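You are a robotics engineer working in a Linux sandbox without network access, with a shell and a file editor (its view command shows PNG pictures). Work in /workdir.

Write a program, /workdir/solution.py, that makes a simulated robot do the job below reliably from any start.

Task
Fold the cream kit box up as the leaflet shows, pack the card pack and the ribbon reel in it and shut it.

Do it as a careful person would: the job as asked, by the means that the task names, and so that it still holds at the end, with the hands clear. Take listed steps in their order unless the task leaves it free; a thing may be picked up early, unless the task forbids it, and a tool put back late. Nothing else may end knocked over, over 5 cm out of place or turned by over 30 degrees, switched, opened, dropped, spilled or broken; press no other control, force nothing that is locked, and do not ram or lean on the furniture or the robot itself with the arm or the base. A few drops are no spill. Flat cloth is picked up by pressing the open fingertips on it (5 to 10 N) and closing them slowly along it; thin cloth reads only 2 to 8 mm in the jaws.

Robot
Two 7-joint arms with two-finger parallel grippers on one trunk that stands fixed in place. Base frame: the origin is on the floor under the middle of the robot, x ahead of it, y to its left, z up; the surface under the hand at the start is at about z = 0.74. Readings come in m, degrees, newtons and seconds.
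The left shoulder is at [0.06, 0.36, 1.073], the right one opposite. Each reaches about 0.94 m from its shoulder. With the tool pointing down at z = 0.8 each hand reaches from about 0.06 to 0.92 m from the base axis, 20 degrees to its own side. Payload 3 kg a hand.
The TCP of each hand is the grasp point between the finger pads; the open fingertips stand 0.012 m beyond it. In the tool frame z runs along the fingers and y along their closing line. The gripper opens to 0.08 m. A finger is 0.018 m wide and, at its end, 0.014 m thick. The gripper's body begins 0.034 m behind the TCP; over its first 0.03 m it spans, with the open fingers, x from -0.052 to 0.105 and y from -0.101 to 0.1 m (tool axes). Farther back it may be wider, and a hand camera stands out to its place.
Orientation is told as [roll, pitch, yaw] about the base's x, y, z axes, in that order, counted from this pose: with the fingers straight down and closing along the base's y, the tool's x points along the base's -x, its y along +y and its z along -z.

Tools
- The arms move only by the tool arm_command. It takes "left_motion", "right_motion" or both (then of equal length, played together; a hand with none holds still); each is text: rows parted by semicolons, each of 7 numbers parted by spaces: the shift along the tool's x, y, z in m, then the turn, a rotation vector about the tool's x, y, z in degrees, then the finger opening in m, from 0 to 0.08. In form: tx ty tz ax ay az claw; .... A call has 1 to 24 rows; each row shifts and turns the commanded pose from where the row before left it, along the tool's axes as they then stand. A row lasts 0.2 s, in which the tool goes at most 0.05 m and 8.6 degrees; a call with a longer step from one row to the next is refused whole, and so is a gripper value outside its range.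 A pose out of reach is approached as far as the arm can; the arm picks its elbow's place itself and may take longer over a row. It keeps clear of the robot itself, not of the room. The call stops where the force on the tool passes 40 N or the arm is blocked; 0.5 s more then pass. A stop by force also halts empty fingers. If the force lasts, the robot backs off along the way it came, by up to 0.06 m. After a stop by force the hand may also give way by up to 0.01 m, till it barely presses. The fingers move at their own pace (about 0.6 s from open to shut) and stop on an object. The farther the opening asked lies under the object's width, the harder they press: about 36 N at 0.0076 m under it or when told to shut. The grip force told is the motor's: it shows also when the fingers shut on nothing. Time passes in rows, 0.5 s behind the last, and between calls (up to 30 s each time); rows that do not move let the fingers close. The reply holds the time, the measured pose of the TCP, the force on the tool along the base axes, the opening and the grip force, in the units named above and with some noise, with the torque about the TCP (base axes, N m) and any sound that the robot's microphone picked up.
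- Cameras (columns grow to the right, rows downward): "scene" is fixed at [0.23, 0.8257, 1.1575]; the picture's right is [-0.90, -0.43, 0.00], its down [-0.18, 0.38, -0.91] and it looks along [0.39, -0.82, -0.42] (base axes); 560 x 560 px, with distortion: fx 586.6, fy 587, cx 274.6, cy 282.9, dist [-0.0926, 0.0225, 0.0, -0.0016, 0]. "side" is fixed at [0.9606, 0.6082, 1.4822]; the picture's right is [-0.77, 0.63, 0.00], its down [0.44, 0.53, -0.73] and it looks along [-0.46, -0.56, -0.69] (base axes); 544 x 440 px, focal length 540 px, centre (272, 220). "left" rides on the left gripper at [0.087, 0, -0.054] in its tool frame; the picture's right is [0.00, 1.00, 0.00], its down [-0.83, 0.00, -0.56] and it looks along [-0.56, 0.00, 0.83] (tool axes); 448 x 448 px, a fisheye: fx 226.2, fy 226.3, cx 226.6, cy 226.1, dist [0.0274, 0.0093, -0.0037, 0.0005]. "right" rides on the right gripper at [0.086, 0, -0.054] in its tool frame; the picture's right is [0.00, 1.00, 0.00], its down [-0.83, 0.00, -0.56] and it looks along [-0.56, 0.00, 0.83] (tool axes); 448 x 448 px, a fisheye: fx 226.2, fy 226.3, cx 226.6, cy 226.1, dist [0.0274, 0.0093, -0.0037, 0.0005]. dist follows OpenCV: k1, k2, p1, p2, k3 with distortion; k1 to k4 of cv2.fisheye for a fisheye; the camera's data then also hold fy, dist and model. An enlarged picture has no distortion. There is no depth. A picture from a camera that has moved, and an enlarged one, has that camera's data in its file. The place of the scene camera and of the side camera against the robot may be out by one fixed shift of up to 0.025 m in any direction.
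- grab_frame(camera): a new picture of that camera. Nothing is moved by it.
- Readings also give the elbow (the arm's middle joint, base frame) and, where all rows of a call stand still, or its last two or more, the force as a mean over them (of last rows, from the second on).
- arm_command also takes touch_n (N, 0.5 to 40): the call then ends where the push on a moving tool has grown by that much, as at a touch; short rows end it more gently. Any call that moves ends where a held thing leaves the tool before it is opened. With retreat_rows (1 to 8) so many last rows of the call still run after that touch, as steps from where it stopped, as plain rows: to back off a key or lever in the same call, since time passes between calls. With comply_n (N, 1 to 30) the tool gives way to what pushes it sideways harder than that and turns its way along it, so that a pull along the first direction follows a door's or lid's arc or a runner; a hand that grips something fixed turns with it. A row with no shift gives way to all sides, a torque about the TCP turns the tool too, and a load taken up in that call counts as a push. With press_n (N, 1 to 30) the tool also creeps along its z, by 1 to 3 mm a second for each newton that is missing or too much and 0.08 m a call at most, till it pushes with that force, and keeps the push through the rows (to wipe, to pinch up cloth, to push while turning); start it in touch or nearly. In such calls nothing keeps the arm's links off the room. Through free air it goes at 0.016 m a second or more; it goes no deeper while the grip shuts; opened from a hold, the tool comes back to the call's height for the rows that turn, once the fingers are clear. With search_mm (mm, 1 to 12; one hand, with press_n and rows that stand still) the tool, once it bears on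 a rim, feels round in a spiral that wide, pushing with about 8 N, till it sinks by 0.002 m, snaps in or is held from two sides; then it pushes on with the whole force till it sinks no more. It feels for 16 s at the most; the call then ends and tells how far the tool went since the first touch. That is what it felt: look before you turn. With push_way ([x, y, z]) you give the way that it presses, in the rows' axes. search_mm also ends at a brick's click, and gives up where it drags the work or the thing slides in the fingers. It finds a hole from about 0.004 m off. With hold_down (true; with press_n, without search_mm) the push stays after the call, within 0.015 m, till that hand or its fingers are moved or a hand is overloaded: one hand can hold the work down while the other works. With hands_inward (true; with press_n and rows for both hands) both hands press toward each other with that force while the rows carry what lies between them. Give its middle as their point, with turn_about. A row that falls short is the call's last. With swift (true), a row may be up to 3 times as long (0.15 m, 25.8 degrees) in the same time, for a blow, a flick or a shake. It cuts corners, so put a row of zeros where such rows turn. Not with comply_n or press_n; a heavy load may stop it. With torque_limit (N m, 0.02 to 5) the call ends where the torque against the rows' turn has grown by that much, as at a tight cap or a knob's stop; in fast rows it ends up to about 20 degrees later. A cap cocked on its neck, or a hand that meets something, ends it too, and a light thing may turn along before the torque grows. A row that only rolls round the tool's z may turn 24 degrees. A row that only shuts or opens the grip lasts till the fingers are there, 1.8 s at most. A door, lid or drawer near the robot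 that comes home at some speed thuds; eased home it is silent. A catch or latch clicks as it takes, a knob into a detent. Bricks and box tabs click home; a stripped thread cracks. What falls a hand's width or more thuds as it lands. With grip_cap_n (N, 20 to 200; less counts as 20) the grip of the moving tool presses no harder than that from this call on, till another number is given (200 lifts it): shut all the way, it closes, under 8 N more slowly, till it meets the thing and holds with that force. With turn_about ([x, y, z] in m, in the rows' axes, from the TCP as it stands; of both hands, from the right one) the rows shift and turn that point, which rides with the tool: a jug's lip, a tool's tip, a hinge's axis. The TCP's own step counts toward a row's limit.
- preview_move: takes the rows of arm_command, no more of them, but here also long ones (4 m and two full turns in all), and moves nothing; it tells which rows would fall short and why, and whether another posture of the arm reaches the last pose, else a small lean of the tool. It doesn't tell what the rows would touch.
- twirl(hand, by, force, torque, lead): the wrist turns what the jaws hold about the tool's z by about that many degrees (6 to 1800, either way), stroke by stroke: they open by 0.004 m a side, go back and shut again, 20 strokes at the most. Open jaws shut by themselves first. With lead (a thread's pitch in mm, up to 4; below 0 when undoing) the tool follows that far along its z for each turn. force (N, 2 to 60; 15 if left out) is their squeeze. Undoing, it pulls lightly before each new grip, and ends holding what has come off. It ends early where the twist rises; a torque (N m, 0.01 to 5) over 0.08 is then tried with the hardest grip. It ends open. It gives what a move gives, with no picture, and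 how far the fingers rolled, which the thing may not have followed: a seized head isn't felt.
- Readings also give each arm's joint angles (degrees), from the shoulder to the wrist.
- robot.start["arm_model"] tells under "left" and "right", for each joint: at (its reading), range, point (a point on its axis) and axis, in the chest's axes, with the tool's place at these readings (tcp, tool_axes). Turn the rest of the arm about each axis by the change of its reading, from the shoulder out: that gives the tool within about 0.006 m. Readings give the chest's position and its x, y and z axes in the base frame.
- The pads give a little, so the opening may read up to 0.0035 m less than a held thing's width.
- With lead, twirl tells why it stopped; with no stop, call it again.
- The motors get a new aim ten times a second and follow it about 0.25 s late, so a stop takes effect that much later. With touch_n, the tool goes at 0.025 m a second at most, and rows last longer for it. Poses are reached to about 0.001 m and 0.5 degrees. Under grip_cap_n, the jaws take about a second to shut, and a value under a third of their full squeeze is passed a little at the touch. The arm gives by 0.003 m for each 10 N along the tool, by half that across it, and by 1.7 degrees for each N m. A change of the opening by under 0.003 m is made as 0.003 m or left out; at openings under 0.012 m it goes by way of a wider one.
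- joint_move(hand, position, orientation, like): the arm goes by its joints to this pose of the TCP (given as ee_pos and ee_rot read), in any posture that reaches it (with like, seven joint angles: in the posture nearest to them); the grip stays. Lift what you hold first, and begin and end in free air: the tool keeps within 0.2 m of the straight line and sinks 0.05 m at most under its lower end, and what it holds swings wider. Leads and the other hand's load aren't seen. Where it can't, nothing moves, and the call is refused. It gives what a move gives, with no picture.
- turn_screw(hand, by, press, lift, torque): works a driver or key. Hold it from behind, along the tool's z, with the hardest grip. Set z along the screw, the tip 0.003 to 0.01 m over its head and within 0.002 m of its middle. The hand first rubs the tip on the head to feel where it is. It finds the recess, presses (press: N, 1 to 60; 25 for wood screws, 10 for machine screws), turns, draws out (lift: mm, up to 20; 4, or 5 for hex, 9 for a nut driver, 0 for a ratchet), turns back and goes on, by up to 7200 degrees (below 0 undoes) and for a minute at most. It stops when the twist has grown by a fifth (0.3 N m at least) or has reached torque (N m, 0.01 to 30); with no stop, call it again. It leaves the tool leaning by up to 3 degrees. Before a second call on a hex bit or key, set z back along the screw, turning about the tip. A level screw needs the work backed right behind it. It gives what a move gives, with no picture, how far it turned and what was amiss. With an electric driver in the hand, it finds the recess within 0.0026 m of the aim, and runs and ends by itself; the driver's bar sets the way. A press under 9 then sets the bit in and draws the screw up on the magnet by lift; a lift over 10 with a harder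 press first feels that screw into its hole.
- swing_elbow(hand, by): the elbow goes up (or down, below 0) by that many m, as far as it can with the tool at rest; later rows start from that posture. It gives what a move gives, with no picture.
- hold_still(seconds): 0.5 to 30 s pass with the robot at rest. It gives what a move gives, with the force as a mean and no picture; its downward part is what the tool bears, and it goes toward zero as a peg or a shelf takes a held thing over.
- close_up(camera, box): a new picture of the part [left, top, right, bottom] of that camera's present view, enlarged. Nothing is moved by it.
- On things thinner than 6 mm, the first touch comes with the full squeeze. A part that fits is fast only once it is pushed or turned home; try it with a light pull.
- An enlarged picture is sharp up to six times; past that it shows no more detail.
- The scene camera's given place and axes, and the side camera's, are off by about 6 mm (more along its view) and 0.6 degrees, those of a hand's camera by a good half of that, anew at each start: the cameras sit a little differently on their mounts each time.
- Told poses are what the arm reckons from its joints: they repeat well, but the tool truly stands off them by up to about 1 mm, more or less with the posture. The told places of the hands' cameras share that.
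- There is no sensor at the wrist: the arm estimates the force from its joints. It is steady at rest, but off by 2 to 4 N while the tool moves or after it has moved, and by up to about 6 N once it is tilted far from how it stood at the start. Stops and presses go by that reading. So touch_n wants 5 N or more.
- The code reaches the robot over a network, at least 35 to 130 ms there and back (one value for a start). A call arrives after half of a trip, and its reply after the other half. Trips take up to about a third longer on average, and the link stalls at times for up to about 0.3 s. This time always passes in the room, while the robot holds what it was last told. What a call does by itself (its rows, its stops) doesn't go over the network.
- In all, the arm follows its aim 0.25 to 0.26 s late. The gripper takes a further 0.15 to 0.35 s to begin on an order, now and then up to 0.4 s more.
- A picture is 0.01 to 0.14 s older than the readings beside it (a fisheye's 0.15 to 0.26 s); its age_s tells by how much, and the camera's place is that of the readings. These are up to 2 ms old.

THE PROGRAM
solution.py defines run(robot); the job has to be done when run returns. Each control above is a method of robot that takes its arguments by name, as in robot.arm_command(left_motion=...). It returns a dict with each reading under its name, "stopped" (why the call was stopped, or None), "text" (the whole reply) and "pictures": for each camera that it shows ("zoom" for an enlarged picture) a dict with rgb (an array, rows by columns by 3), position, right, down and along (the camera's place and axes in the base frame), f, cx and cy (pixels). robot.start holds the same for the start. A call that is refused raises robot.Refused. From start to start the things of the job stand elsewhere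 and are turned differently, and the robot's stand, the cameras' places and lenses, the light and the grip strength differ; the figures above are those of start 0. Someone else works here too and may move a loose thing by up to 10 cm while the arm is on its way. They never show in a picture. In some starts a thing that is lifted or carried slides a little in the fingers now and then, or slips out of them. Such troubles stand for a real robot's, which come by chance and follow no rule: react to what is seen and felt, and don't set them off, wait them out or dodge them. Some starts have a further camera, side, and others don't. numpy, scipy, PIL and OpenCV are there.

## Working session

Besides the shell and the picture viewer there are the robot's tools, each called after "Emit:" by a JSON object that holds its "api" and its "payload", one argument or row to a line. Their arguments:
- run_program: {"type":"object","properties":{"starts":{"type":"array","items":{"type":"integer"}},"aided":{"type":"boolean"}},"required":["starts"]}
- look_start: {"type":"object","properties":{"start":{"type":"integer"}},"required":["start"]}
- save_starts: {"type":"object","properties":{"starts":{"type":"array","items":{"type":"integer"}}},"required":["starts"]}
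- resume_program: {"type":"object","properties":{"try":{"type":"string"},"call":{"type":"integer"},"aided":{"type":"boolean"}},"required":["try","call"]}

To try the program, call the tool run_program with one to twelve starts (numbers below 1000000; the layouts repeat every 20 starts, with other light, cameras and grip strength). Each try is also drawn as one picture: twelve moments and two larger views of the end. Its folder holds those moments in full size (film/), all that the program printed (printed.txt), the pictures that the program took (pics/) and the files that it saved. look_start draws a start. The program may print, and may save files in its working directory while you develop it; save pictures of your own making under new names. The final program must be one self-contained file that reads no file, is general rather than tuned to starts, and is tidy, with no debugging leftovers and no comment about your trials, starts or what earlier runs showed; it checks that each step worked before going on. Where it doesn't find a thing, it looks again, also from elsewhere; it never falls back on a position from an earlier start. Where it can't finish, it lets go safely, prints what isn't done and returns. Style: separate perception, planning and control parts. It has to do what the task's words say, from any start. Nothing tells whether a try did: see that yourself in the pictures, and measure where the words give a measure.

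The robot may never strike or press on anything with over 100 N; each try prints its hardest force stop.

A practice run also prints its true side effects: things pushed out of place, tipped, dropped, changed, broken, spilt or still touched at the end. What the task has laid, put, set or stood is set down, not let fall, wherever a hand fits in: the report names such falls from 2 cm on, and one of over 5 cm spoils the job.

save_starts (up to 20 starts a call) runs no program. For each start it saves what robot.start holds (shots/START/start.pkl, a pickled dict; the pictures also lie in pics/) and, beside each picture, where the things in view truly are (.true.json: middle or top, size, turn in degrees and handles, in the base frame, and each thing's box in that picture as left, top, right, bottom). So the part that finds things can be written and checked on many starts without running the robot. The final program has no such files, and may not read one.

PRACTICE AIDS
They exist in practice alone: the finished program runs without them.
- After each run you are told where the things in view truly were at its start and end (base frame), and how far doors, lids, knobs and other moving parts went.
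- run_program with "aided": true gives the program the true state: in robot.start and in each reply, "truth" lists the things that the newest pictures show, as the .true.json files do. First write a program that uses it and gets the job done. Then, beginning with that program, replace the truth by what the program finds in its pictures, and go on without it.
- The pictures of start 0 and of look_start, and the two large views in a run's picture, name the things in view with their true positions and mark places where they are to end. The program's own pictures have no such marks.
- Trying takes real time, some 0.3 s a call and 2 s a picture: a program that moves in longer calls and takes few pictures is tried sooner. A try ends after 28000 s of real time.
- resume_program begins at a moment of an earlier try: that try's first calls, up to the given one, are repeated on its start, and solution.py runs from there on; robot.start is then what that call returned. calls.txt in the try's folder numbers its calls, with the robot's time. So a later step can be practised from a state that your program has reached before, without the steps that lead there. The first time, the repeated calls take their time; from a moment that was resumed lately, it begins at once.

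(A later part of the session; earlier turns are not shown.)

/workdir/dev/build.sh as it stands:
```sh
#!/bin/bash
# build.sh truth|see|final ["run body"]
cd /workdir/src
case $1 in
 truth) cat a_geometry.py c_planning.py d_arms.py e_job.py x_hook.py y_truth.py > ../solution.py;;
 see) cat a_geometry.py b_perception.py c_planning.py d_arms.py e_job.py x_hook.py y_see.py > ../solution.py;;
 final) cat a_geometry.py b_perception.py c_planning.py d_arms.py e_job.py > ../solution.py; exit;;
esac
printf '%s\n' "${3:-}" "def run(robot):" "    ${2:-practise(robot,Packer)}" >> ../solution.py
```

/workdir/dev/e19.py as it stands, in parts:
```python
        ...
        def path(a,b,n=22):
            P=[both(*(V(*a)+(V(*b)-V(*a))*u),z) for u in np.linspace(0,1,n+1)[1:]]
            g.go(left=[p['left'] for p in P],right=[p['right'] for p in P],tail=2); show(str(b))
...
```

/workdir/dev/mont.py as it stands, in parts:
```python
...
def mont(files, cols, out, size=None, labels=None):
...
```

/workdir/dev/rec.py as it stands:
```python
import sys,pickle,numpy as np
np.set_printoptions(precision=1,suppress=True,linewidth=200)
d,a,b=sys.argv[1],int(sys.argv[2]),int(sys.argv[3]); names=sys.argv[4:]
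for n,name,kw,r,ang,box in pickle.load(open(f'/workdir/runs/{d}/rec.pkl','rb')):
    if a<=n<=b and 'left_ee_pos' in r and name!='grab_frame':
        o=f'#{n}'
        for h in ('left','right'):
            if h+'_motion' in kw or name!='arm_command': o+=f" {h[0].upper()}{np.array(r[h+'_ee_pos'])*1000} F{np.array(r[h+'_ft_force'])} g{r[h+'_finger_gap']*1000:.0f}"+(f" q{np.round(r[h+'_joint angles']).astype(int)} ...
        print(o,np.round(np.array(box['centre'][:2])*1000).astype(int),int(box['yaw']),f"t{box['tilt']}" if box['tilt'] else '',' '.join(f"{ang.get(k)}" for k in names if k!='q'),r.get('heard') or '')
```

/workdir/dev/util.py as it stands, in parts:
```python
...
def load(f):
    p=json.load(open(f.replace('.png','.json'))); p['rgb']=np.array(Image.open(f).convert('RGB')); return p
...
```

```bash
cd /workdir && dev/build.sh truth
```

```text
(no output)
```

Emit:
{"api": "run_program", "payload": {
  "starts": [15,11,7],
  "aided": true
}}

```text
start 15: the program ran to its end; ended at 234 s after 137 calls; force stops 1, the hardest at 40 N; side effects: kitbox lid is still touched; picture: runs/062_start15/film.png
truly, at the start (base frame, m): cream kit box middle [0.422, 0.168, 0.741], turned 0.0 degrees; card pack middle [0.446, -0.186, 0.756], turned -76.0 degrees; cream kit box inside top [0.422, 0.17, 0.743], turned 0.0 degrees; ribbon reel middle [0.573, -0.162, 0.756], turned -79.0 degrees; leaflet middle [0.721, 0.217, 0.873], turned -101.0 degrees; cream kit box right back ear middle [0.534, 0.261, 0.741], turned to 0.0 degrees (shut 90.0, open 0.0); cream kit box right lid wing middle [0.523, 0.352, 0.741], turned to 0.0 degrees (shut 90.0, open 0.0); cream kit box right side middle [0.535, 0.168, 0.741], turned to -0.0 degrees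 (shut 90.0, open 0.0); cream kit box back wall middle [0.421, 0.261, 0.741], turned to -0.0 degrees (shut 90.0, open 0.0); cream kit box lid middle [0.421, 0.349, 0.741], turned to -0.0 degrees (shut 90.0, open 0.0); cream kit box lid flap middle [0.421, 0.433, 0.741], turned to 0.0 degrees (shut 90.0, open 0.0); goods board middle [0.515, -0.173, 0.744], turned -79.0 degrees; cream kit box right front ear middle [0.535, 0.076, 0.741], turned to -0.0 degrees (shut 90.0, open 0.0); cream kit box left lid wing middle [0.319, 0.352, 0.741], turned to 0.0 degrees (shut 90.0, open 0.0); cream kit box left back ear middle [0.308, 0.26, 0.741], turned to 0.0 degrees (shut 90.0, open 0.0); cream kit box front wall middle [0.422, 0.075, 0.741], turned to -0.0 degrees (shut 90.0, open 0.0)
truly, at the end (base frame, m): cream kit box middle [0.414, 0.12, 0.742], turned 0.0 degrees; card pack middle [0.446, -0.186, 0.756], turned -76.0 degrees; cream kit box inside top [0.414, 0.122, 0.743], turned 0.0 degrees; ribbon reel middle [0.573, -0.162, 0.756], turned -79.0 degrees; cream kit box lid middle [0.415, 0.302, 0.741], turned to 0.0 degrees (shut 90.0, open 0.0); cream kit box back wall middle [0.415, 0.214, 0.742], turned to -0.0 degrees (shut 90.0, open 0.0); cream kit box lid flap middle [0.416, 0.385, 0.742], turned to 0.1 degrees (shut 90.0, open 0.0); cream kit box right front ear middle [0.506, 0.028, 0.768], turned to -7.3 degrees (shut 90.0, open 0.0); cream kit box left lid wing middle [0.314, 0.305, 0.742], turned to 0.2 degrees (shut 90.0, open 0.0); cream kit box right lid wing middle [0.517, 0.304, 0.742], turned to 0.2 degrees (shut 90.0, open 0.0); cream kit box right side middle [0.503, 0.12, 0.768], turned to 86.0 degrees (shut 90.0, open 0.0); cream kit box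 left back ear middle [0.322, 0.213, 0.768], turned to -10.5 degrees (shut 90.0, open 0.0); cream kit box right back ear middle [0.507, 0.212, 0.768], turned to -7.4 degrees (shut 90.0, open 0.0); cream kit box front wall middle [0.414, 0.027, 0.742], turned to -0.0 degrees (shut 90.0, open 0.0); cream kit box wall top middle [0.414, -0.003, 0.742], turned to 3.9 degrees (shut 90.0, open 0.0); cream kit box inner wall middle [0.413, -0.029, 0.755], turned to 25.7 degrees (shut 90.0, open 0.0)
truly, parts that move: cream kit box right back ear turns from 90 (shut) to 0 (open) degrees: 0 at the start, -20 to 0.1 on the way, -7.4 at the end; cream kit box right lid wing turns from 90 (shut) to 0 (open) degrees: 0 at the start, 0 to 0.2 on the way, 0.2 at the end; cream kit box right side turns from 90 (shut) to 0 (open) degrees: -0 at the start, -0 to 145.1 on the way, 86 at the end; cream kit box back wall turns from 90 (shut) to 0 (open) degrees: -0 at the start, -0.1 to 0.2 on the way, -0 at the end; cream kit box lid turns from 90 (shut) to 0 (open) degrees: -0 at the start, -0.2 to 0.1 on the way, 0 at the end; cream kit box lid flap turns from 90 (shut) to 0 (open) degrees: 0 at the start, -0.1 to 0.1 on the way, 0.1 at the end; cream kit box right front ear turns from 90 (shut) to 0 (open) degrees: -0 at the start, -19.7 to 0.1 on the way, -7.3 at the end; cream kit box left lid wing turns from 90 (shut) to 0 (open) degrees: 0 at the start, 0 to 0.2 on the way, 0.2 at the end

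start 11: the program ran to its end; ended at 929 s after 476 calls; force stops 0; side effects: none; picture: runs/062_start11/film.png
truly, at the start (base frame, m): cream kit box middle [0.686, 0.09, 0.741], turned 15.0 degrees; card pack middle [0.662, -0.247, 0.756], turned -92.0 degrees; cream kit box inside top [0.686, 0.091, 0.743], turned 15.0 degrees; ribbon reel middle [0.792, -0.257, 0.756], turned -95.0 degrees; cream kit box lid middle [0.64, 0.265, 0.741], turned to -0.0 degrees (shut 90.0, open 0.0); cream kit box left lid wing middle [0.541, 0.243, 0.741], turned to 0.0 degrees (shut 90.0, open 0.0); cream kit box back wall middle [0.663, 0.18, 0.741], turned to -0.0 degrees (shut 90.0, open 0.0); cream kit box lid flap middle [0.62, 0.346, 0.741], turned to 0.0 degrees (shut 90.0, open 0.0); cream kit box left back ear middle [0.553, 0.151, 0.741], turned to 0.0 degrees (shut 90.0, open 0.0); cream kit box right lid wing middle [0.738, 0.294, 0.741], turned to 0.0 degrees (shut 90.0, open 0.0); cream kit box right back ear middle [0.772, 0.208, 0.741], turned to 0.0 degrees (shut 90.0, open 0.0); cream kit box left side middle [0.576, 0.061, 0.741], turned to -0.0 degrees (shut 90.0, open 0.0); cream kit box right side middle [0.796, 0.118, 0.741], turned to -0.0 degrees (shut 90.0, open 0.0); goods board middle [0.732, -0.252, 0.744], turned -95.0 degrees; cream kit box front wall middle [0.709, 0.0, 0.741], turned to -0.0 degrees (shut 90.0, open 0.0); cream kit box left front ear middle [0.6, -0.028, 0.741], turned to -0.0 degrees (shut 90.0, open 0.0)
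truly, at the end (base frame, m): cream kit box middle [0.551, 0.086, 0.741], turned 2.0 degrees; card pack middle [0.576, 0.09, 0.751], turned 2.0 degrees; cream kit box inside top [0.551, 0.088, 0.743], turned 2.0 degrees; ribbon reel middle [0.732, -0.243, 0.756], turned -97.0 degrees; cream kit box wall top middle [0.553, 0.023, 0.795], turned to 78.9 degrees (shut 90.0, open 0.0); cream kit box front wall middle [0.553, 0.02, 0.768], turned to 89.6 degrees (shut 90.0, open 0.0); cream kit box inner wall middle [0.553, 0.027, 0.77], turned to 100.2 degrees (shut 90.0, open 0.0); cream kit box lid flap middle [0.552, 0.031, 0.768], turned to 85.3 degrees (shut 90.0, open 0.0); cream kit box right front ear middle [0.61, 0.025, 0.768], turned to 89.6 degrees (shut 90.0, open 0.0); cream kit box left front ear middle [0.495, 0.021, 0.768], turned to 89.6 degrees (shut 90.0, open 0.0); cream kit box lid middle [0.551, 0.093, 0.792], turned to 94.5 degrees (shut 90.0, open 0.0); cream kit box right lid wing middle [0.633, 0.094, 0.772], turned to 88.5 degrees (shut 90.0, open 0.0); cream kit box left lid wing middle [0.468, 0.089, 0.772], turned to 88.6 degrees (shut 90.0, open 0.0); cream kit box right side middle [0.637, 0.089, 0.768], turned to 89.7 degrees (shut 90.0, open 0.0); cream kit box left side middle [0.464, 0.084, 0.768], turned to 89.7 degrees (shut 90.0, open 0.0); cream kit box back wall middle [0.549, 0.154, 0.768], turned to 87.8 degrees (shut 90.0, open 0.0)
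truly, parts that move: cream kit box lid turns from 90 (shut) to 0 (open) degrees: -0 at the start, -0.8 to 94.5 on the way, 94.5 at the end; cream kit box left lid wing turns from 90 (shut) to 0 (open) degrees: 0 at the start, 0 to 148.8 on the way, 88.6 at the end; cream kit box back wall turns from 90 (shut) to 0 (open) degrees: -0 at the start, -3.3 to 88.1 on the way, 87.8 at the end; cream kit box lid flap turns from 90 (shut) to 0 (open) degrees: 0 at the start, 0 to 103.1 on the way, 85.3 at the end; cream kit box left back ear turns from 90 (shut) to 0 (open) degrees: 0 at the start, -25.7 to 145.7 on the way, 89.7 at the end; cream kit box right lid wing turns from 90 (shut) to 0 (open) degrees: 0 at the start, 0 to 148.6 on the way, 88.5 at the end; cream kit box right back ear turns from 90 (shut) to 0 (open) degrees: 0 at the start, -13.6 to 143.7 on the way, 89.7 at the end; cream kit box left side turns from 90 (shut) to 0 (open) degrees: -0 at the start, -0 to 147.1 on the way, 89.7 at the end

start 7: the program ran to its end; ended at 415 s after 260 calls; force stops 1, the hardest at 40 N; side effects: kitbox board was pushed out of place; picture: runs/062_start7/film.png
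truly, at the start (base frame, m): cream kit box middle [0.583, 0.136, 0.741], turned -4.0 degrees; card pack middle [0.572, -0.139, 0.756], turned 112.0 degrees; cream kit box inside top [0.583, 0.138, 0.743], turned -4.0 degrees; ribbon reel middle [0.449, -0.181, 0.756], turned 109.0 degrees; goods board middle [0.506, -0.162, 0.744], turned 109.0 degrees; cream kit box lid middle [0.597, 0.317, 0.741], turned to -0.0 degrees (shut 90.0, open 0.0); cream kit box left lid wing middle [0.495, 0.328, 0.741], turned to 0.0 degrees (shut 90.0, open 0.0); cream kit box back wall middle [0.59, 0.229, 0.741], turned to -0.0 degrees (shut 90.0, open 0.0); cream kit box lid flap middle [0.603, 0.4, 0.741], turned to 0.0 degrees (shut 90.0, open 0.0); cream kit box left back ear middle [0.477, 0.237, 0.741], turned to 0.0 degrees (shut 90.0, open 0.0); cream kit box right lid wing middle [0.698, 0.313, 0.741], turned to 0.0 degrees (shut 90.0, open 0.0); cream kit box right back ear middle [0.703, 0.22, 0.741], turned to 0.0 degrees (shut 90.0, open 0.0); cream kit box left side middle [0.47, 0.145, 0.741], turned to -0.0 degrees (shut 90.0, open 0.0); cream kit box inner wall middle [0.572, -0.016, 0.741], turned to -0.0 degrees (shut 90.0, open 0.0); cream kit box wall top middle [0.574, 0.013, 0.741], turned to -0.0 degrees (shut 90.0, open 0.0); cream kit box right side middle [0.696, 0.128, 0.741], turned to -0.0 degrees (shut 90.0, open 0.0)
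truly, at the end (base frame, m): cream kit box middle [0.47, 0.135, 0.741], turned 0.0 degrees; card pack middle [0.474, -0.131, 0.756], turned 117.0 degrees; cream kit box inside top [0.47, 0.137, 0.743], turned 0.0 degrees; ribbon reel middle [0.347, -0.184, 0.756], turned 114.0 degrees; cream kit box wall top middle [0.47, 0.012, 0.742], turned to -0.0 degrees (shut 90.0, open 0.0); cream kit box front wall middle [0.47, 0.042, 0.742], turned to 0.0 degrees (shut 90.0, open 0.0); cream kit box inner wall middle [0.47, -0.017, 0.742], turned to 0.0 degrees (shut 90.0, open 0.0); cream kit box right front ear middle [0.582, 0.042, 0.749], turned to -0.0 degrees (shut 90.0, open 0.0); cream kit box left front ear middle [0.357, 0.043, 0.742], turned to -0.0 degrees (shut 90.0, open 0.0); cream kit box lid flap middle [0.472, 0.4, 0.742], turned to -0.0 degrees (shut 90.0, open 0.0); cream kit box lid middle [0.471, 0.317, 0.742], turned to -0.0 degrees (shut 90.0, open 0.0); cream kit box right side middle [0.582, 0.135, 0.749], turned to 17.0 degrees (shut 90.0, open 0.0); cream kit box left side middle [0.357, 0.136, 0.742], turned to 0.2 degrees (shut 90.0, open 0.0); cream kit box left lid wing middle [0.37, 0.32, 0.742], turned to 0.0 degrees (shut 90.0, open 0.0); cream kit box right lid wing middle [0.573, 0.319, 0.742], turned to 0.0 degrees (shut 90.0, open 0.0); cream kit box back wall middle [0.471, 0.229, 0.742], turned to 0.0 degrees (shut 90.0, open 0.0)
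truly, parts that move: cream kit box lid turns from 90 (shut) to 0 (open) degrees: -0 at the start, -0.2 to -0 on the way, -0 at the end; cream kit box left lid wing turns from 90 (shut) to 0 (open) degrees: 0 at the start, 0 to 0 on the way, 0 at the end; cream kit box back wall turns from 90 (shut) to 0 (open) degrees: -0 at the start, -0 to 0.2 on the way, 0 at the end; cream kit box lid flap turns from 90 (shut) to 0 (open) degrees: 0 at the start, 0 to 0 on the way, -0 at the end; cream kit box left back ear turns from 90 (shut) to 0 (open) degrees: 0 at the start, 0 to 0.2 on the way, 0.2 at the end; cream kit box right lid wing turns from 90 (shut) to 0 (open) degrees: 0 at the start, 0 to 0.1 on the way, 0 at the end; cream kit box right back ear turns from 90 (shut) to 0 (open) degrees: 0 at the start, 0 to 0.1 on the way, 0.1 at the end; cream kit box left side turns from 90 (shut) to 0 (open) degrees: -0 at the start, -0 to 0.2 on the way, 0.2 at the end
```

```bash
cd /workdir; for s in 15 11 7; do echo "--- $s"; grep -v " look\| calib\|held thing" runs/062_start$s/log.txt | cut -c1-200 | awk '/roll the front/{f=1} f||/BLOCK|FAIL|!/'; done
```

```text
--- 15
   #136 ! stopped in row 1 (left hand): the force on the tool passed its limit at 40 N (the readings are from after the stop); the commanded pose is now the measured one
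FAIL #136 Blocked('stopped in row 1 (left hand): the force on the tool passed its limit at 40 N (the readings are from after the stop); the commanded pose is now the measured one') ['carry_out:1102', 
--- 11
== #228 t=472 roll the front wall in and lock its tabs
   #259 ! heard: click, click
  #270 PARK (546.2,95.0,0.0) FW=90 WT=80 IW=100 ns=89 nfe=90 fs=89 ffe=90 
== #270 t=551 fold the lid's far wing
  #309 PARK (547.6,95.2,2.0) fw=89 
== #309 t=618 fold the lid's near wing
  #348 PARK (551.5,96.1,3.2) nw=89 
== #348 t=691 crease the lid's flap
  #381 PARK (548.8,93.7,3.0) F=59 
== #381 t=743 raise the back wall
  #410 PARK (548.9,90.6,2.9) BW=43 F=47 fbe=85 fw=89 
== #410 t=809 pack the card pack
  #413 thing (548.9,90.6,2.8)  
  #430 PARK (548.9,90.6,2.9)  
== #430 t=836 pack the ribbon reel
  #433 thing (549.0,90.6,2.9)  
  #450 PARK (548.9,90.7,2.9)  
== #450 t=866 shut the lid
  #476 PARK (550.8,86.3,1.7) BW=88 L=94 F=85 nbe=90 fbe=90 
== #476 end (550.8,86.3,1.7) FW=90 WT=79 IW=100 BW=88 L=94 F=85 ns=90 nfe=90 nbe=90 nw=89 fs=90 ffe=90 fbe=90 fw=88
--- 7
   #249 ! stopped in row 7 (right hand): the force on the tool passed its limit at 40 N (the readings are from after the stop); the commanded pose is now the measured one
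BLOCKED #249 stopped in row 7 (right hand): the force on the tool passed  ['raise_edges:887', 'bite:794', 'go:786']
FAIL #259 Unfinished('it did not work in 4 attempts') ['carry_out:1105'] 
```

```bash
cd /workdir && cut -c1-330 runs/062_start15/log.txt | tail -12;  python3 dev/rec.py 062_start15 112 137 | cut -c1-200; echo; cut -c1-200 runs/062_start7/log.txt
```

```text
  #50 look (413.3,117.6,-0.9)  
  #63 look (413.1,120.3,-0.9) WT=4 IW=26 
  #69 look (413.1,120.0,-0.9)  
  #88 look (412.1,119.4,-1.5) fs=18 
  #110 PARK (414.5,119.4,-0.3) ns=17 
== #110 t=164 stand the sides up
  #121 look (414.5,119.6,-0.3)  
  #129 look (414.8,119.6,-0.2) ns=87 nfe=-10 nbe=-10 
   #136 ! stopped in row 1 (left hand): the force on the tool passed its limit at 40 N (the readings are from after the stop); the commanded pose is now the measured one
FAIL #136 Blocked('stopped in row 1 (left hand): the force on the tool passed its limit at 40 N (the readings are from after the stop); the commanded pose is now the measured one') ['carry_out:1102', 'park:743', 'withdraw:688', 'insist:662', 'move:636'] 
   (414.5,120.4,-0.3) WT=4 IW=26 ns=87 nfe=-10 nbe=-10 fs=86 ffe=-7 fbe=-7 
   [10.5, 20.8, -7.0, 149.9, 82.1, 40.3, 14.8] [72.0, 27.4, -26.9, 118.1, 19.3, 38.7, 32.7] [0.6, -1.7, 0.1] [0.1, 1.2, -0.5]
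#112 L[415.9 339.1 901.4] F[ 2.3  0.  -0.2] g80 R[409.6  10.  912.7] F[ 0.8  0.6 -1.6] g80 [414 119] 0   
#113 L[415.9 339.  901.4] F[ 0.1 -0.5  0.6] g80 R[409.6  10.  912.7] F[ 0.9  1.  -1.9] g80 [414 119] 0   
#114 L[416.  281.2 819.6] F[ 2.  -1.9 -0.5] g80 [414 119] 0   
#115 L[415.1 281.7 766.5] F[ 0.2  2.6 -0.1] g80 [414 119] 0   
#116 L[414.9 281.8 760.4] F[-0.1 -1.3  0.3] g80 [414 119] 0   
#117 L[414.5 282.  757.6] F[-1.4 -3.4 16.4] g80 [414 120] 0   
#118 L[414.5 282.  757.5] F[-0.1 -3.6 23.3] g80 [414 120] 0   
#119 R[254.9 151.1 831.7] F[1.1 2.4 0.4] g0 [414 120] 0   
#122 R[254.  150.4 766.9] F[0.4 2.4 1.7] g0 [414 120] 0   
#123 R[345.9 150.1 781.9] F[-5.4  0.7  7.5] g0 [414 120] 0   
#124 R[348.4 150.3 779. ] F[-7.7 -2.8 13.6] g0 [415 120] 0   
#125 L[414.7 282.3 757.4] F[-0.3 -3.4 25.7] g80 R[350.  150.5 776.9] F[-3.6 -0.3  8.5] g0 [415 120] 0   
#126 R[271.8 149.7 842.6] F[ 1.6  1.7 -1.4] g0 [415 120] 0   
#127 R[569.4 135.4 834.2] F[0.1 0.9 2.1] g0 [415 120] 0   
#130 R[571.  137.  770.3] F[1.4 1.8 1.4] g0 [415 120] 0   
#131 R[479.1 136.7 784.5] F[7.8 0.4 4.7] g0 [415 120] 0   
#132 R[476.9 136.4 782.2] F[ 9.5 -1.9 10.7] g0 [415 120] 0   
#133 L[414.5 282.5 757.5] F[-0.6 -3.4 23.2] g80 R[475.2 136.6 780.3] F[ 7.9 -0.1  7.2] g0 [414 120] 0   
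#134 R[552.9 136.3 844.4] F[ 0.7  0.1 -0.1] g0 [414 120] 0   
#135 R[474.1  59.4 862.1] F[ 0.2  1.1 -0.5] g0 [414 120] 0   
#136 L[414.4 283.2 757.9] F[ 0.6 -1.7  0.1] g80 [414 120] 0   

  #3 survey (583.0,136.4,-4.3)  
  #6 calib (583.0,136.4,-4.3)  
  #9 calib (583.0,136.4,-4.3)  
  goal [472. 132.   0.] 1
  #17 PARK (583.0,136.4,-4.3)  
== #17 t=22 slide the blank within easy reach
  #21 look (583.0,136.4,-4.3)  
  #39 PARK (529.0,125.8,12.0)  
  #43 PARK (528.9,125.7,11.9)  
== #43 t=61 slide the blank within easy reach
  #47 look (528.9,125.7,11.9)  
  #64 PARK (473.4,131.7,0.1)  
== #64 t=96 raise the edges of the walls
  #74 look (473.3,131.7,0.1)  
  #86 look (473.1,131.7,-0.0)  
  #91 look (473.1,131.7,-0.0)  
  #110 look (471.1,132.3,-0.7) fs=17 
  #131 PARK (470.9,132.7,-0.7)  
== #131 t=202 raise the edges of the walls
  #142 look (471.0,132.7,-0.7)  
  #154 look (471.3,133.3,-0.4)  
  #163 look (471.3,133.4,-0.4)  
  #184 PARK (470.8,133.6,-0.4)  
== #184 t=289 raise the edges of the walls
  #194 look (470.7,133.7,-0.4)  
  #206 look (470.6,134.4,-0.3)  
  #215 look (470.6,134.6,-0.3)  
  #236 PARK (470.5,134.9,-0.3)  
== #236 t=373 raise the edges of the walls
  #246 look (470.4,135.0,-0.2)  
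   #249 ! stopped in row 7 (right hand): the force on the tool passed its limit at 40 N (the readings are from after the stop); the commanded pose is now the measured one
BLOCKED #249 stopped in row 7 (right hand): the force on the tool passed  ['raise_edges:887', 'bite:794', 'go:786']
  #259 PARK (470.5,135.4,-0.3)  
FAIL #259 Unfinished('it did not work in 4 attempts') ['carry_out:1105'] 
   (470.5,135.4,-0.3) fs=17 
   [0.0, -13.7, -0.8, 151.8, -0.2, 41.9, -70.6] [41.3, 15.1, 1.8, 124.3, -0.6, 40.6, -46.3] [0.2, 1.0, 0.5] [-0.4, -0.4, 3.0]
```

View /workdir/runs/062_start7/film.png

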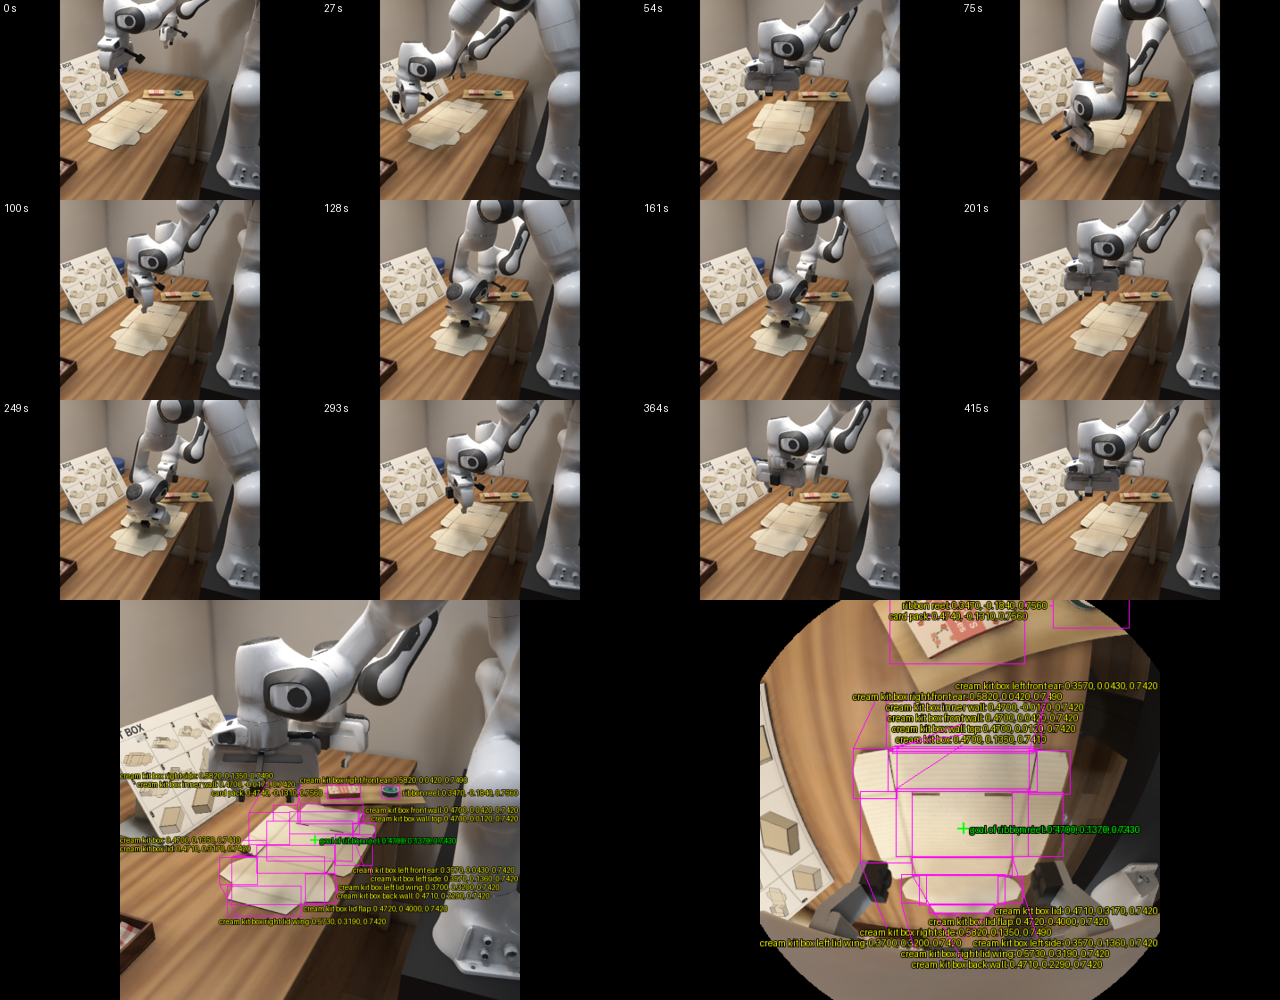

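```bash
cd /workdir && python3 dev/rec.py 062_start7 17 34 | cut -c1-150; echo; python3 dev/rec.py 062_start7 70 126 "inner wall" "left side" "right side" | cut -c1-150; python3 - <<'E'
import json
for l in open('/workdir/runs/062_start7/looks.jsonl'):
    d=json.loads(l); t=d['things']['goods board']; print(d['n'],d['tag'],t['centre'],t['yaw'],t['n'])
    if d['n']>66: break
E
```

```text
#18 L[664.5 413.2 884.3] F[-0.8  1.5  0.1] g42 R[640.3 -38.3 883.1] F[ 0.2 -1.   1.9] g51 [583 136] -4   
#19 L[664.5 411.3 803.1] F[-1.8 -0.4 -0.2] g42 R[641.3 -38.2 803.9] F[ 1.6 -3.3  0. ] g51 [583 136] -4   
#22 L[664.3 412.6 765.9] F[-0.9  0.8  0.6] g42 R[640.3 -37.6 765.2] F[ 1.3 -1.1  1. ] g51 [583 136] -4   
#23 L[664.1 411.6 754.5] F[-1.3  0.   0.4] g42 R[641.6 -37.4 760. ] F[-3.3 -0.6 14. ] g52 [583 136] -4   
#24 L[608.8 414.6 754.2] F[-0.7 -0.5 -0.7] g42 R[611.3 -36.1 760.2] F[ 2.   0.8 22.5] g51 [571 124] 4   
#25 L[533.5 413.  755.3] F[-0.7 -1.8 -0.6] g42 R[548.1 -37.1 759.9] F[14.7 -2.7 34.6] g50 [530 125] 12   
#26 L[533.  412.8 853.2] F[-0.5  0.7  0.6] g42 R[534.  -40.6 836.4] F[ 0.8 -0.9  0.3] g51 [529 126] 12   
#27 L[532.9 412.5 864.8] F[-0.5  1.2  1.4] g42 [529 126] 12   
#28 R[530.7 -38.  865.2] F[ 0.6 -1.8 -0.6] g51 [529 126] 12   
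#29 L[496.7 382.7 962.7] F[-0.5  0.9 -0.8] g42 R[495.7  -1.6 911.9] F[ 0.1 -1.  -1. ] g51 [529 126] 12   
#30 L[496.9 382.5 962.6] F[-0.9  0.5 -0.5] g42 R[495.7  -2.1 912. ] F[-1.8 -2.2  2.7] g51 [529 126] 12   
#31 L[496.9 382.5 962.6] F[ 0.6 -1.  -1.2] g42 R[495.7  -2.  912. ] F[-0.5 -1.3  0.9] g51 [529 126] 12   
#32 L[496.8 382.7 962.6] F[-0.7 -0.5 -0.8] g42 R[495.5  -2.1 912.2] F[ 0.3 -0.3  1.6] g51 [529 126] 12   
#33 L[496.7 382.9 962.5] F[ 0.4 -0.4 -0.3] g42 R[495.6  -2.1 912. ] F[ 2.9 -0.1  2.3] g51 [529 126] 12   
#34 L[472.  362.1 962.6] F[ 0.  -0.3 -0.4] g80 R[472.4  22.5 911.7] F[ 1.9 -1.   1. ] g80 [529 126] 12   

#70 L[473.  179.6 757.8] F[-1.6  0.6 19.9] g80 [473 132] 0  0.0 0.0 0.1 
#71 L[472.9 179.7 757.7] F[ 0.9 -1.2 25.6] g80 [473 132] 0  0.0 0.1 0.1 
#72 R[473.1 -66.8 822.5] F[ 0.4 -0.6  1.9] g0 [473 132] 0  0.0 0.1 0.1 
#75 R[473.3 -66.  762.7] F[-1.5 -0.7  0.7] g0 [473 132] 0  0.0 0.1 0.1 
#76 R[474.5 -67.  761.9] F[-0.7  1.   2. ] g0 [473 132] 0  0.0 0.1 0.1 
#77 R[476.4 -59.4 759.6] F[ -0.1 -13.8  24.9] g0 [473 132] 0  0.0 0.1 0.1 
#78 R[473.5 -55.8 760.2] F[0.5 0.6 1.6] g0 [473 132] 0  0.0 0.1 0.1 
#79 R[474.2 -50.8 771.1] F[ 1.3  0.4 -0.1] g0 [473 132] 0  0.0 0.1 0.1 
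#80 R[474.1 -43.5 781. ] F[0.8 0.2 0.3] g0 [473 132] 0  0.0 0.1 0.1 
#81 R[474.1 -31.3 791.3] F[ 0.  -0.1  0. ] g0 [473 132] 0  0.0 0.1 0.1 
#82 R[474.4 -18.1 796.2] F[ 0.5  0.6 -0.7] g0 [473 132] 0  0.0 0.1 0.1 
#83 R[473.9 -66.2 799.6] F[-0.6 -0.8  2. ] g0 [473 132] 0  0.0 0.1 0.1 
#84 R[474.5 -66.2 832.2] F[ 0.5 -0.1  1.6] g0 [473 132] 0  0.0 0.1 0.1 
#87 R[472.7 -21.2 842.2] F[-0.7 -0.7  1.3] g0 [473 132] 0  0.0 0.1 0.1 
#88 R[633.3   8.6 841.2] F[-0.1 -1.7  1.6] g0 [473 132] 0  None 0.1 0.1 
#89 R[628.5  89.8 825.1] F[-0.9  0.2  1.8] g0 [473 132] 0  None 0.1 0.1 
#92 R[628.6  88.6 764.9] F[-1.6 -2.8  0.6] g0 [473 132] 0  None 0.1 0.1 
#93 R[627.8  89.6 765.2] F[-0.2 -0.8  0.8] g0 [473 132] 0  None 0.1 0.1 
#94 R[620.9  89.3 755. ] F[ 6.4 -1.   4.8] g0 [473 132] 0  None 0.1 0.1 
#95 R[620.   88.7 755. ] F[ 9.4 -1.   4.7] g0 [472 132] 0  None 0.1 0.2 
#96 R[621.   88.3 759.6] F[ 7.5 -3.5 -1.7] g0 [472 132] 0  None 0.1 5.9 
#97 R[619.1  88.2 767.2] F[ 7.8 -1.7 -2.2] g0 [472 132] -1  None 0.1 14.3 
#98 R[614.4  87.9 777. ] F[ 7.3 -2.7  1.3] g0 [471 132] -1  None 0.1 25.5 
#99 R[605.3  87.9 789.7] F[ 9.1 -1.5  1.3] g0 [471 132] -1  0.0 0.1 42.8 
#100 R[627.3  90.2 795.4] F[-1.2 -0.1  2. ] g0 [471 132] -1  None 0.1 17.1 
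#101 R[627.7  90.7 835. ] F[1.3 1.3 2.3] g0 [471 132] -1  None 0.1 17.1 
#102 R[632.4   8.7 841.5] F[ 2.3 -0.4  1.2] g0 [471 132] -1  None 0.1 17.1 
#103 R[474.1 -20.1 842.3] F[ 0.5 -1.7  1.5] g0 [471 132] -1  0.0 0.1 17.1 
#104 L[471.4 180.5 757.6] F[-2.2  1.6 26.6] g80 R[473.8 -20.1 842.4] F[ 0.7 -0.2  1. ] g0 [471 132] -1  0.0 0.1 17.1 
#105 L[471.4 180.6 757.6] F[-1.4  0.1 26.2] g80 R[473.8 -20.  842.4] F[-1.  -0.7  0. ] g0 [471 132] -1  0.0 0.1 17.1 
#106 L[471.4 180.6 757.6] F[-2.2  0.9 27.1] g80 R[473.6 -19.6 842.7] F[ 1.1 -0.5  1.4] g0 [471 132] -1  0.0 0.1 17.1 
#107 R[313.5   8.4 841.6] F[ 2.8 -1.   1.1] g0 [471 132] -1  None 0.1 17.1 
#108 R[317.6  89.6 825. ] F[-0.5  1.1 -0.8] g0 [471 132] -1  None 0.1 17.1 
#111 R[315.6  91.2 765.5] F[ 0.5 -1.5  0.5] g0 [471 132] -1  None 0.1 17.1 
#112 R[315.8  91.7 764.2] F[-1.5 -0.4  0.6] g0 [471 132] -1  None 0.1 17.1 
#113 R[317.4  92.5 754.1] F[-19.6  -2.1   8.2] g0 [471 132] -1  None 0.1 17.1 
#114 R[314.4  92.5 752.3] F[-15.5   0.4  -9.4] g0 [471 132] -1  None 0.1 17.1 
#115 R[324.5  92.  765.6] F[-0.6 -0.5  2.1] g0 [471 132] -1  None 0.1 17.1 
#116 R[330.2  91.9 773.7] F[-0.9 -0.2  0.3] g0 [471 132] -1  None 0.1 17.1 
#117 R[340.1  91.6 783.6] F[-2.  -0.9  1.3] g0 [471 132] -1  0.0 0.1 17.1 
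#118 R[315.8  92.2 788.6] F[ 1.2 -0.4  0.9] g0 [471 132] -1  None 0.1 17.1 
#119 R[315.3  91.9 834.5] F[-0.7 -0.9  0.4] g0 [471 132] -1  None 0.1 17.1 
#120 R[309.8  11.4 841.4] F[ 1.4 -0.7  3.2] g0 [471 132] -1  None 0.1 17.1 
#121 R[309.7   8.8 864.3] F[-0.8 -2.  -1.1] g0 [471 132] -1  None 0.1 17.1 
#122 L[470.6 201.5 847.3] F[-0.3  1.2  2. ] g80 [471 133] -1  0.0 0.1 17.1 
#123 L[472.3 298.2 961.9] F[ 0.3 -0.1  0.4] g80 R[406.4  16.9 912.7] F[ 0.8 -0.3  2. ] g0 [471 133] -1  0.0 0.1 None 
#124 L[472.4 298.2 961.8] F[-0.4  0.6  0.3] g80 R[406.4  17.1 912.7] F[ 1.  -1.6  0.7] g0 [471 133] -1  0.0 0.1 None 
#125 L[472.3 297.9 962. ] F[-0.9 -0.7 -0.1] g80 R[406.3  16.6 912.8] F[ 0.9 -1.7  1.3] g0 [471 133] -1  0.0 0.1 None 
#126 L[474.  362.1 961.6] F[-1.5  0.   0. ] g80 R[470.   22.2 911.2] F[-1.1  0.2  0.3] g80 [471 133] -1  0.0 0.1 17.1 
3 survey [0.506, -0.162, 0.744] 109.0 3
6 calib [0.506, -0.162, 0.744] 109.0 3
9 calib [0.506, -0.162, 0.744] 109.0 3
17 PARK [0.506, -0.162, 0.744] 109.0 3
21 look [0.506, -0.162, 0.744] 109.0 21
39 PARK [0.412, -0.171, 0.744] 112.0 33
43 PARK [0.412, -0.171, 0.744] 112.0 33
47 look [0.412, -0.171, 0.744] 112.0 33
64 PARK [0.398, -0.179, 0.744] 115.0 58
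74 look [0.398, -0.179, 0.744] 115.0 74
```

```bash
cd /workdir && python3 dev/rec.py 062_start11 456 470 "back wall" "lid" "lid flap" "left lid wing" "right lid wing"| cut -c1-190; python3 - <<'E'
import json
for l in open('/workdir/runs/062_start11/looks.jsonl'):
    d=json.loads(l); t=d['things']['ribbon reel']; print(d['n'],d['tag'],t['centre'],t['n'],end=' | ')
E
```

```text
#456 R[445.8  13.5 810.3] F[-0.9 -5.7 -2.4] g80 [549  91] 3  42.7 0.4 46.9 88.6 88.5 
#457 R[444.9  12.1 805.6] F[-0.1 -4.8  5. ] g80 [549  91] 3  42.7 0.4 46.9 88.6 88.5 
#458 R[445.2  12.2 804.3] F[-6.6 -6.1 21.3] g80 [549  91] 3  42.6 0.4 46.9 88.6 88.5 
#461 L[579.3 372.7 952.7] F[ 0.2 -0.2  2.1] g68 [549  91] 3  42.6 0.4 46.9 None 88.5 
#462 L[585.  304.8 900. ] F[-3.   0.4  1.9] g68 [549  91] 3  42.5 0.4 46.9 88.6 88.5 
#463 L[597.4  94.7 913.6] F[-1.5  2.7  1.4] g68 [550  91] 3 t1 None 26.3 54.0 88.6 88.5 
#464 L[597.8  88.  853. ] F[ 0.  -0.4  3.4] g68 [550  91] 3  None 60.4 91.7 88.6 88.5 
#465 L[599.7  70.9 817.6] F[-0.8  1.6  3.6] g68 [550  91] 3  None 82.3 93.6 88.6 88.5 
#466 L[600.2  58.2 815.7] F[1.4 0.8 2.8] g68 [550  91] 3  None 88.0 90.8 88.6 88.5 
#467 R[447.1 -38.9 809.4] F[-2.7 -0.9  0.9] g80 [550  91] 3  87.3 88.7 90.3 None 88.5 
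#468 R[ 533.2 -160.6  872.7] F[-0.9 -1.5 -1.3] g80 [550  91] 3  87.3 88.9 90.2 88.6 88.5 
#469 L[601.2  45.5 802.8] F[-1.5  0.4  2.7] g68 [551  86] 2  87.8 94.4 85.4 88.6 88.5 
#470 L[601.2  45.5 802.9] F[-1.5  0.5  2.2] g68 R[ 533.1 -160.7  872.4] F[-0.7 -3.   0.3] g80 [551  86] 2  87.8 94.5 85.3 88.6 88.5 
3 survey [0.792, -0.257, 0.756] 3 | 6 calib [0.792, -0.257, 0.756] 6 | 9 calib [0.792, -0.257, 0.756] 9 | 17 PARK [0.792, -0.257, 0.756] 17 | 21 look [0.792, -0.257, 0.756] 21 | 39 PARK [0.792, -0.257, 0.756] 39 | 50 look [0.792, -0.257, 0.756] 50 | 65 look [0.792, -0.257, 0.756] 65 | 71 look [0.792, -0.257, 0.756] 71 | 92 look [0.792, -0.257, 0.756] 92 | 112 PARK [0.792, -0.257, 0.756] 112 | 121 look [0.792, -0.257, 0.756] 121 | 129 look [0.792, -0.257, 0.756] 129 | 142 PARK [0.792, -0.257, 0.756] 142 | 150 look [0.792, -0.257, 0.756] 150 | 170 PARK [0.792, -0.257, 0.756] 170 | 177 look [0.792, -0.257, 0.756] 177 | 205 PARK [0.792, -0.257, 0.756] 205 | 214 look [0.792, -0.257, 0.756] 214 | 228 PARK [0.792, -0.257, 0.756] 228 | 238 look [0.792, -0.257, 0.756] 238 | 270 PARK [0.792, -0.257, 0.756] 270 | 284 look [0.792, -0.257, 0.756] 284 | 297 look [0.792, -0.257, 0.756] 297 | 309 PARK [0.792, -0.257, 0.756] 309 | 323 look [0.792, -0.257, 0.756] 323 | 335 look [0.792, -0.257, 0.756] 335 | 348 PARK [0.792, -0.257, 0.756] 348 | 358 look [0.792, -0.257, 0.756] 358 | 370 look [0.792, -0.257, 0.756] 370 | 381 PARK [0.792, -0.257, 0.756] 381 | 390 look [0.792, -0.257, 0.756] 390 | 410 PARK [0.792, -0.257, 0.756] 410 | 413 thing [0.792, -0.257, 0.756] 413 | 430 PARK [0.792, -0.257, 0.756] 430 | 433 thing [0.792, -0.257, 0.756] 433 | 450 PARK [0.732, -0.243, 0.756] 450 | 460 look [0.732, -0.243, 0.756] 460 | 476 PARK [0.732, -0.243, 0.756] 476 | 
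```

```bash
cd /workdir && ls runs/062_start11/pics | head -5; ls runs/062_start11/pics/*.png | wc -l; python3 - <<'E'
import json,glob
L=[json.loads(l) for l in open('/workdir/runs/062_start11/looks.jsonl')]
F=sorted(glob.glob('/workdir/runs/062_start11/pics/*_left.png')); G=sorted(glob.glob('/workdir/runs/062_start11/pics/*_right.png'))
print(len(L),len(F),len(G))
for k,d in enumerate(L): print(k,d['tag'],end='; ')
print(F[:4],G[:4])
E
cat dev/mont.py; cat runs/062_start11/pics/$(ls runs/062_start11/pics | grep left.json | head -1)
```

```text
000_left.json
000_left.png
000_right.json
000_right.png
000_scene.json
82
39 40 40
0 survey; 1 calib; 2 calib; 3 PARK; 4 look; 5 PARK; 6 look; 7 look; 8 look; 9 look; 10 PARK; 11 look; 12 look; 13 PARK; 14 look; 15 PARK; 16 look; 17 PARK; 18 look; 19 PARK; 20 look; 21 PARK; 22 look; 23 look; 24 PARK; 25 look; 26 look; 27 PARK; 28 look; 29 look; 30 PARK; 31 look; 32 PARK; 33 thing; 34 PARK; 35 thing; 36 PARK; 37 look; 38 PARK; ['/workdir/runs/062_start11/pics/000_left.png', '/workdir/runs/062_start11/pics/002_left.png', '/workdir/runs/062_start11/pics/006_left.png', '/workdir/runs/062_start11/pics/009_left.png'] ['/workdir/runs/062_start11/pics/000_right.png', '/workdir/runs/062_start11/pics/003_right.png', '/workdir/runs/062_start11/pics/007_right.png', '/workdir/runs/062_start11/pics/010_right.png']
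import sys, numpy as np
from PIL import Image, ImageDraw
def mont(files, cols, out, size=None, labels=None):
    ims=[Image.open(f).convert('RGB') if isinstance(f,str) else Image.fromarray(f) for f in files]
    if size: ims=[i.resize((size,int(size*i.height/i.width)),Image.LANCZOS) for i in ims]
    w=max(i.width for i in ims);h=max(i.height for i in ims)
    rows=(len(ims)+cols-1)//cols
    M=Image.new('RGB',(w*cols,h*rows))
    d=ImageDraw.Draw(M)
    for k,i in enumerate(ims):
        M.paste(i,((k%cols)*w,(k//cols)*h))
        lab=labels[k] if labels else (files[k].split('/')[-1] if isinstance(files[k],str) else str(k))
        d.text(((k%cols)*w+3,(k//cols)*h+3),lab,fill=(255,255,0))
    M.save(out)
if __name__=='__main__':
    mont(sys.argv[4:],int(sys.argv[2]),sys.argv[1],int(sys.argv[3]) or None)
{"position": [0.5297, 0.241, 1.0997], "right": [-0.0009, 1.0, 0.0004], "down": [0.8262, 0.0006, 0.5634], "along": [0.5634, 0.0008, -0.8262], "f": 226.2, "cx": 226.6, "cy": 226.1, "fy": 226.3, "dist": [0.0274, 0.0093, -0.0037, 0.0005], "model": "fisheye", "age_s": 0.19}
```

```bash
cd /workdir && cat > dev/data.py <<'E'
import json,glob,numpy as np
from PIL import Image
def pic(f):
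    d=json.load(open(f[:-4]+'.json')); d['rgb']=np.array(Image.open(f).convert('RGB')); return d
def looks(run):
    L=[json.loads(l) for l in open(f'/workdir/runs/{run}/looks.jsonl')]
    F={h:sorted(glob.glob(f'/workdir/runs/{run}/pics/*_{h}.png'))[1:] for h in ('left','right')}
    for k,d in enumerate(L): d['files']={h:F[h][k] for h in F}; d['k']=k
    return L
E
python3 - <<'E'
import sys; sys.path.insert(0,'/workdir/dev')
from data import *; from mont import mont
L=[d for d in looks('062_start11') if d['tag']=='PARK']
sel=[L[i] for i in (2,3,5,6,7,10,11,14)]
mont([d['files']['left'] for d in sel[:4]]+[d['files']['right'] for d in sel[:4]]+[d['files']['left'] for d in sel[4:]]+[d['files']['right'] for d in sel[4:]],4,'/tmp/m.png',400)
E
```

```text
(no output)
```

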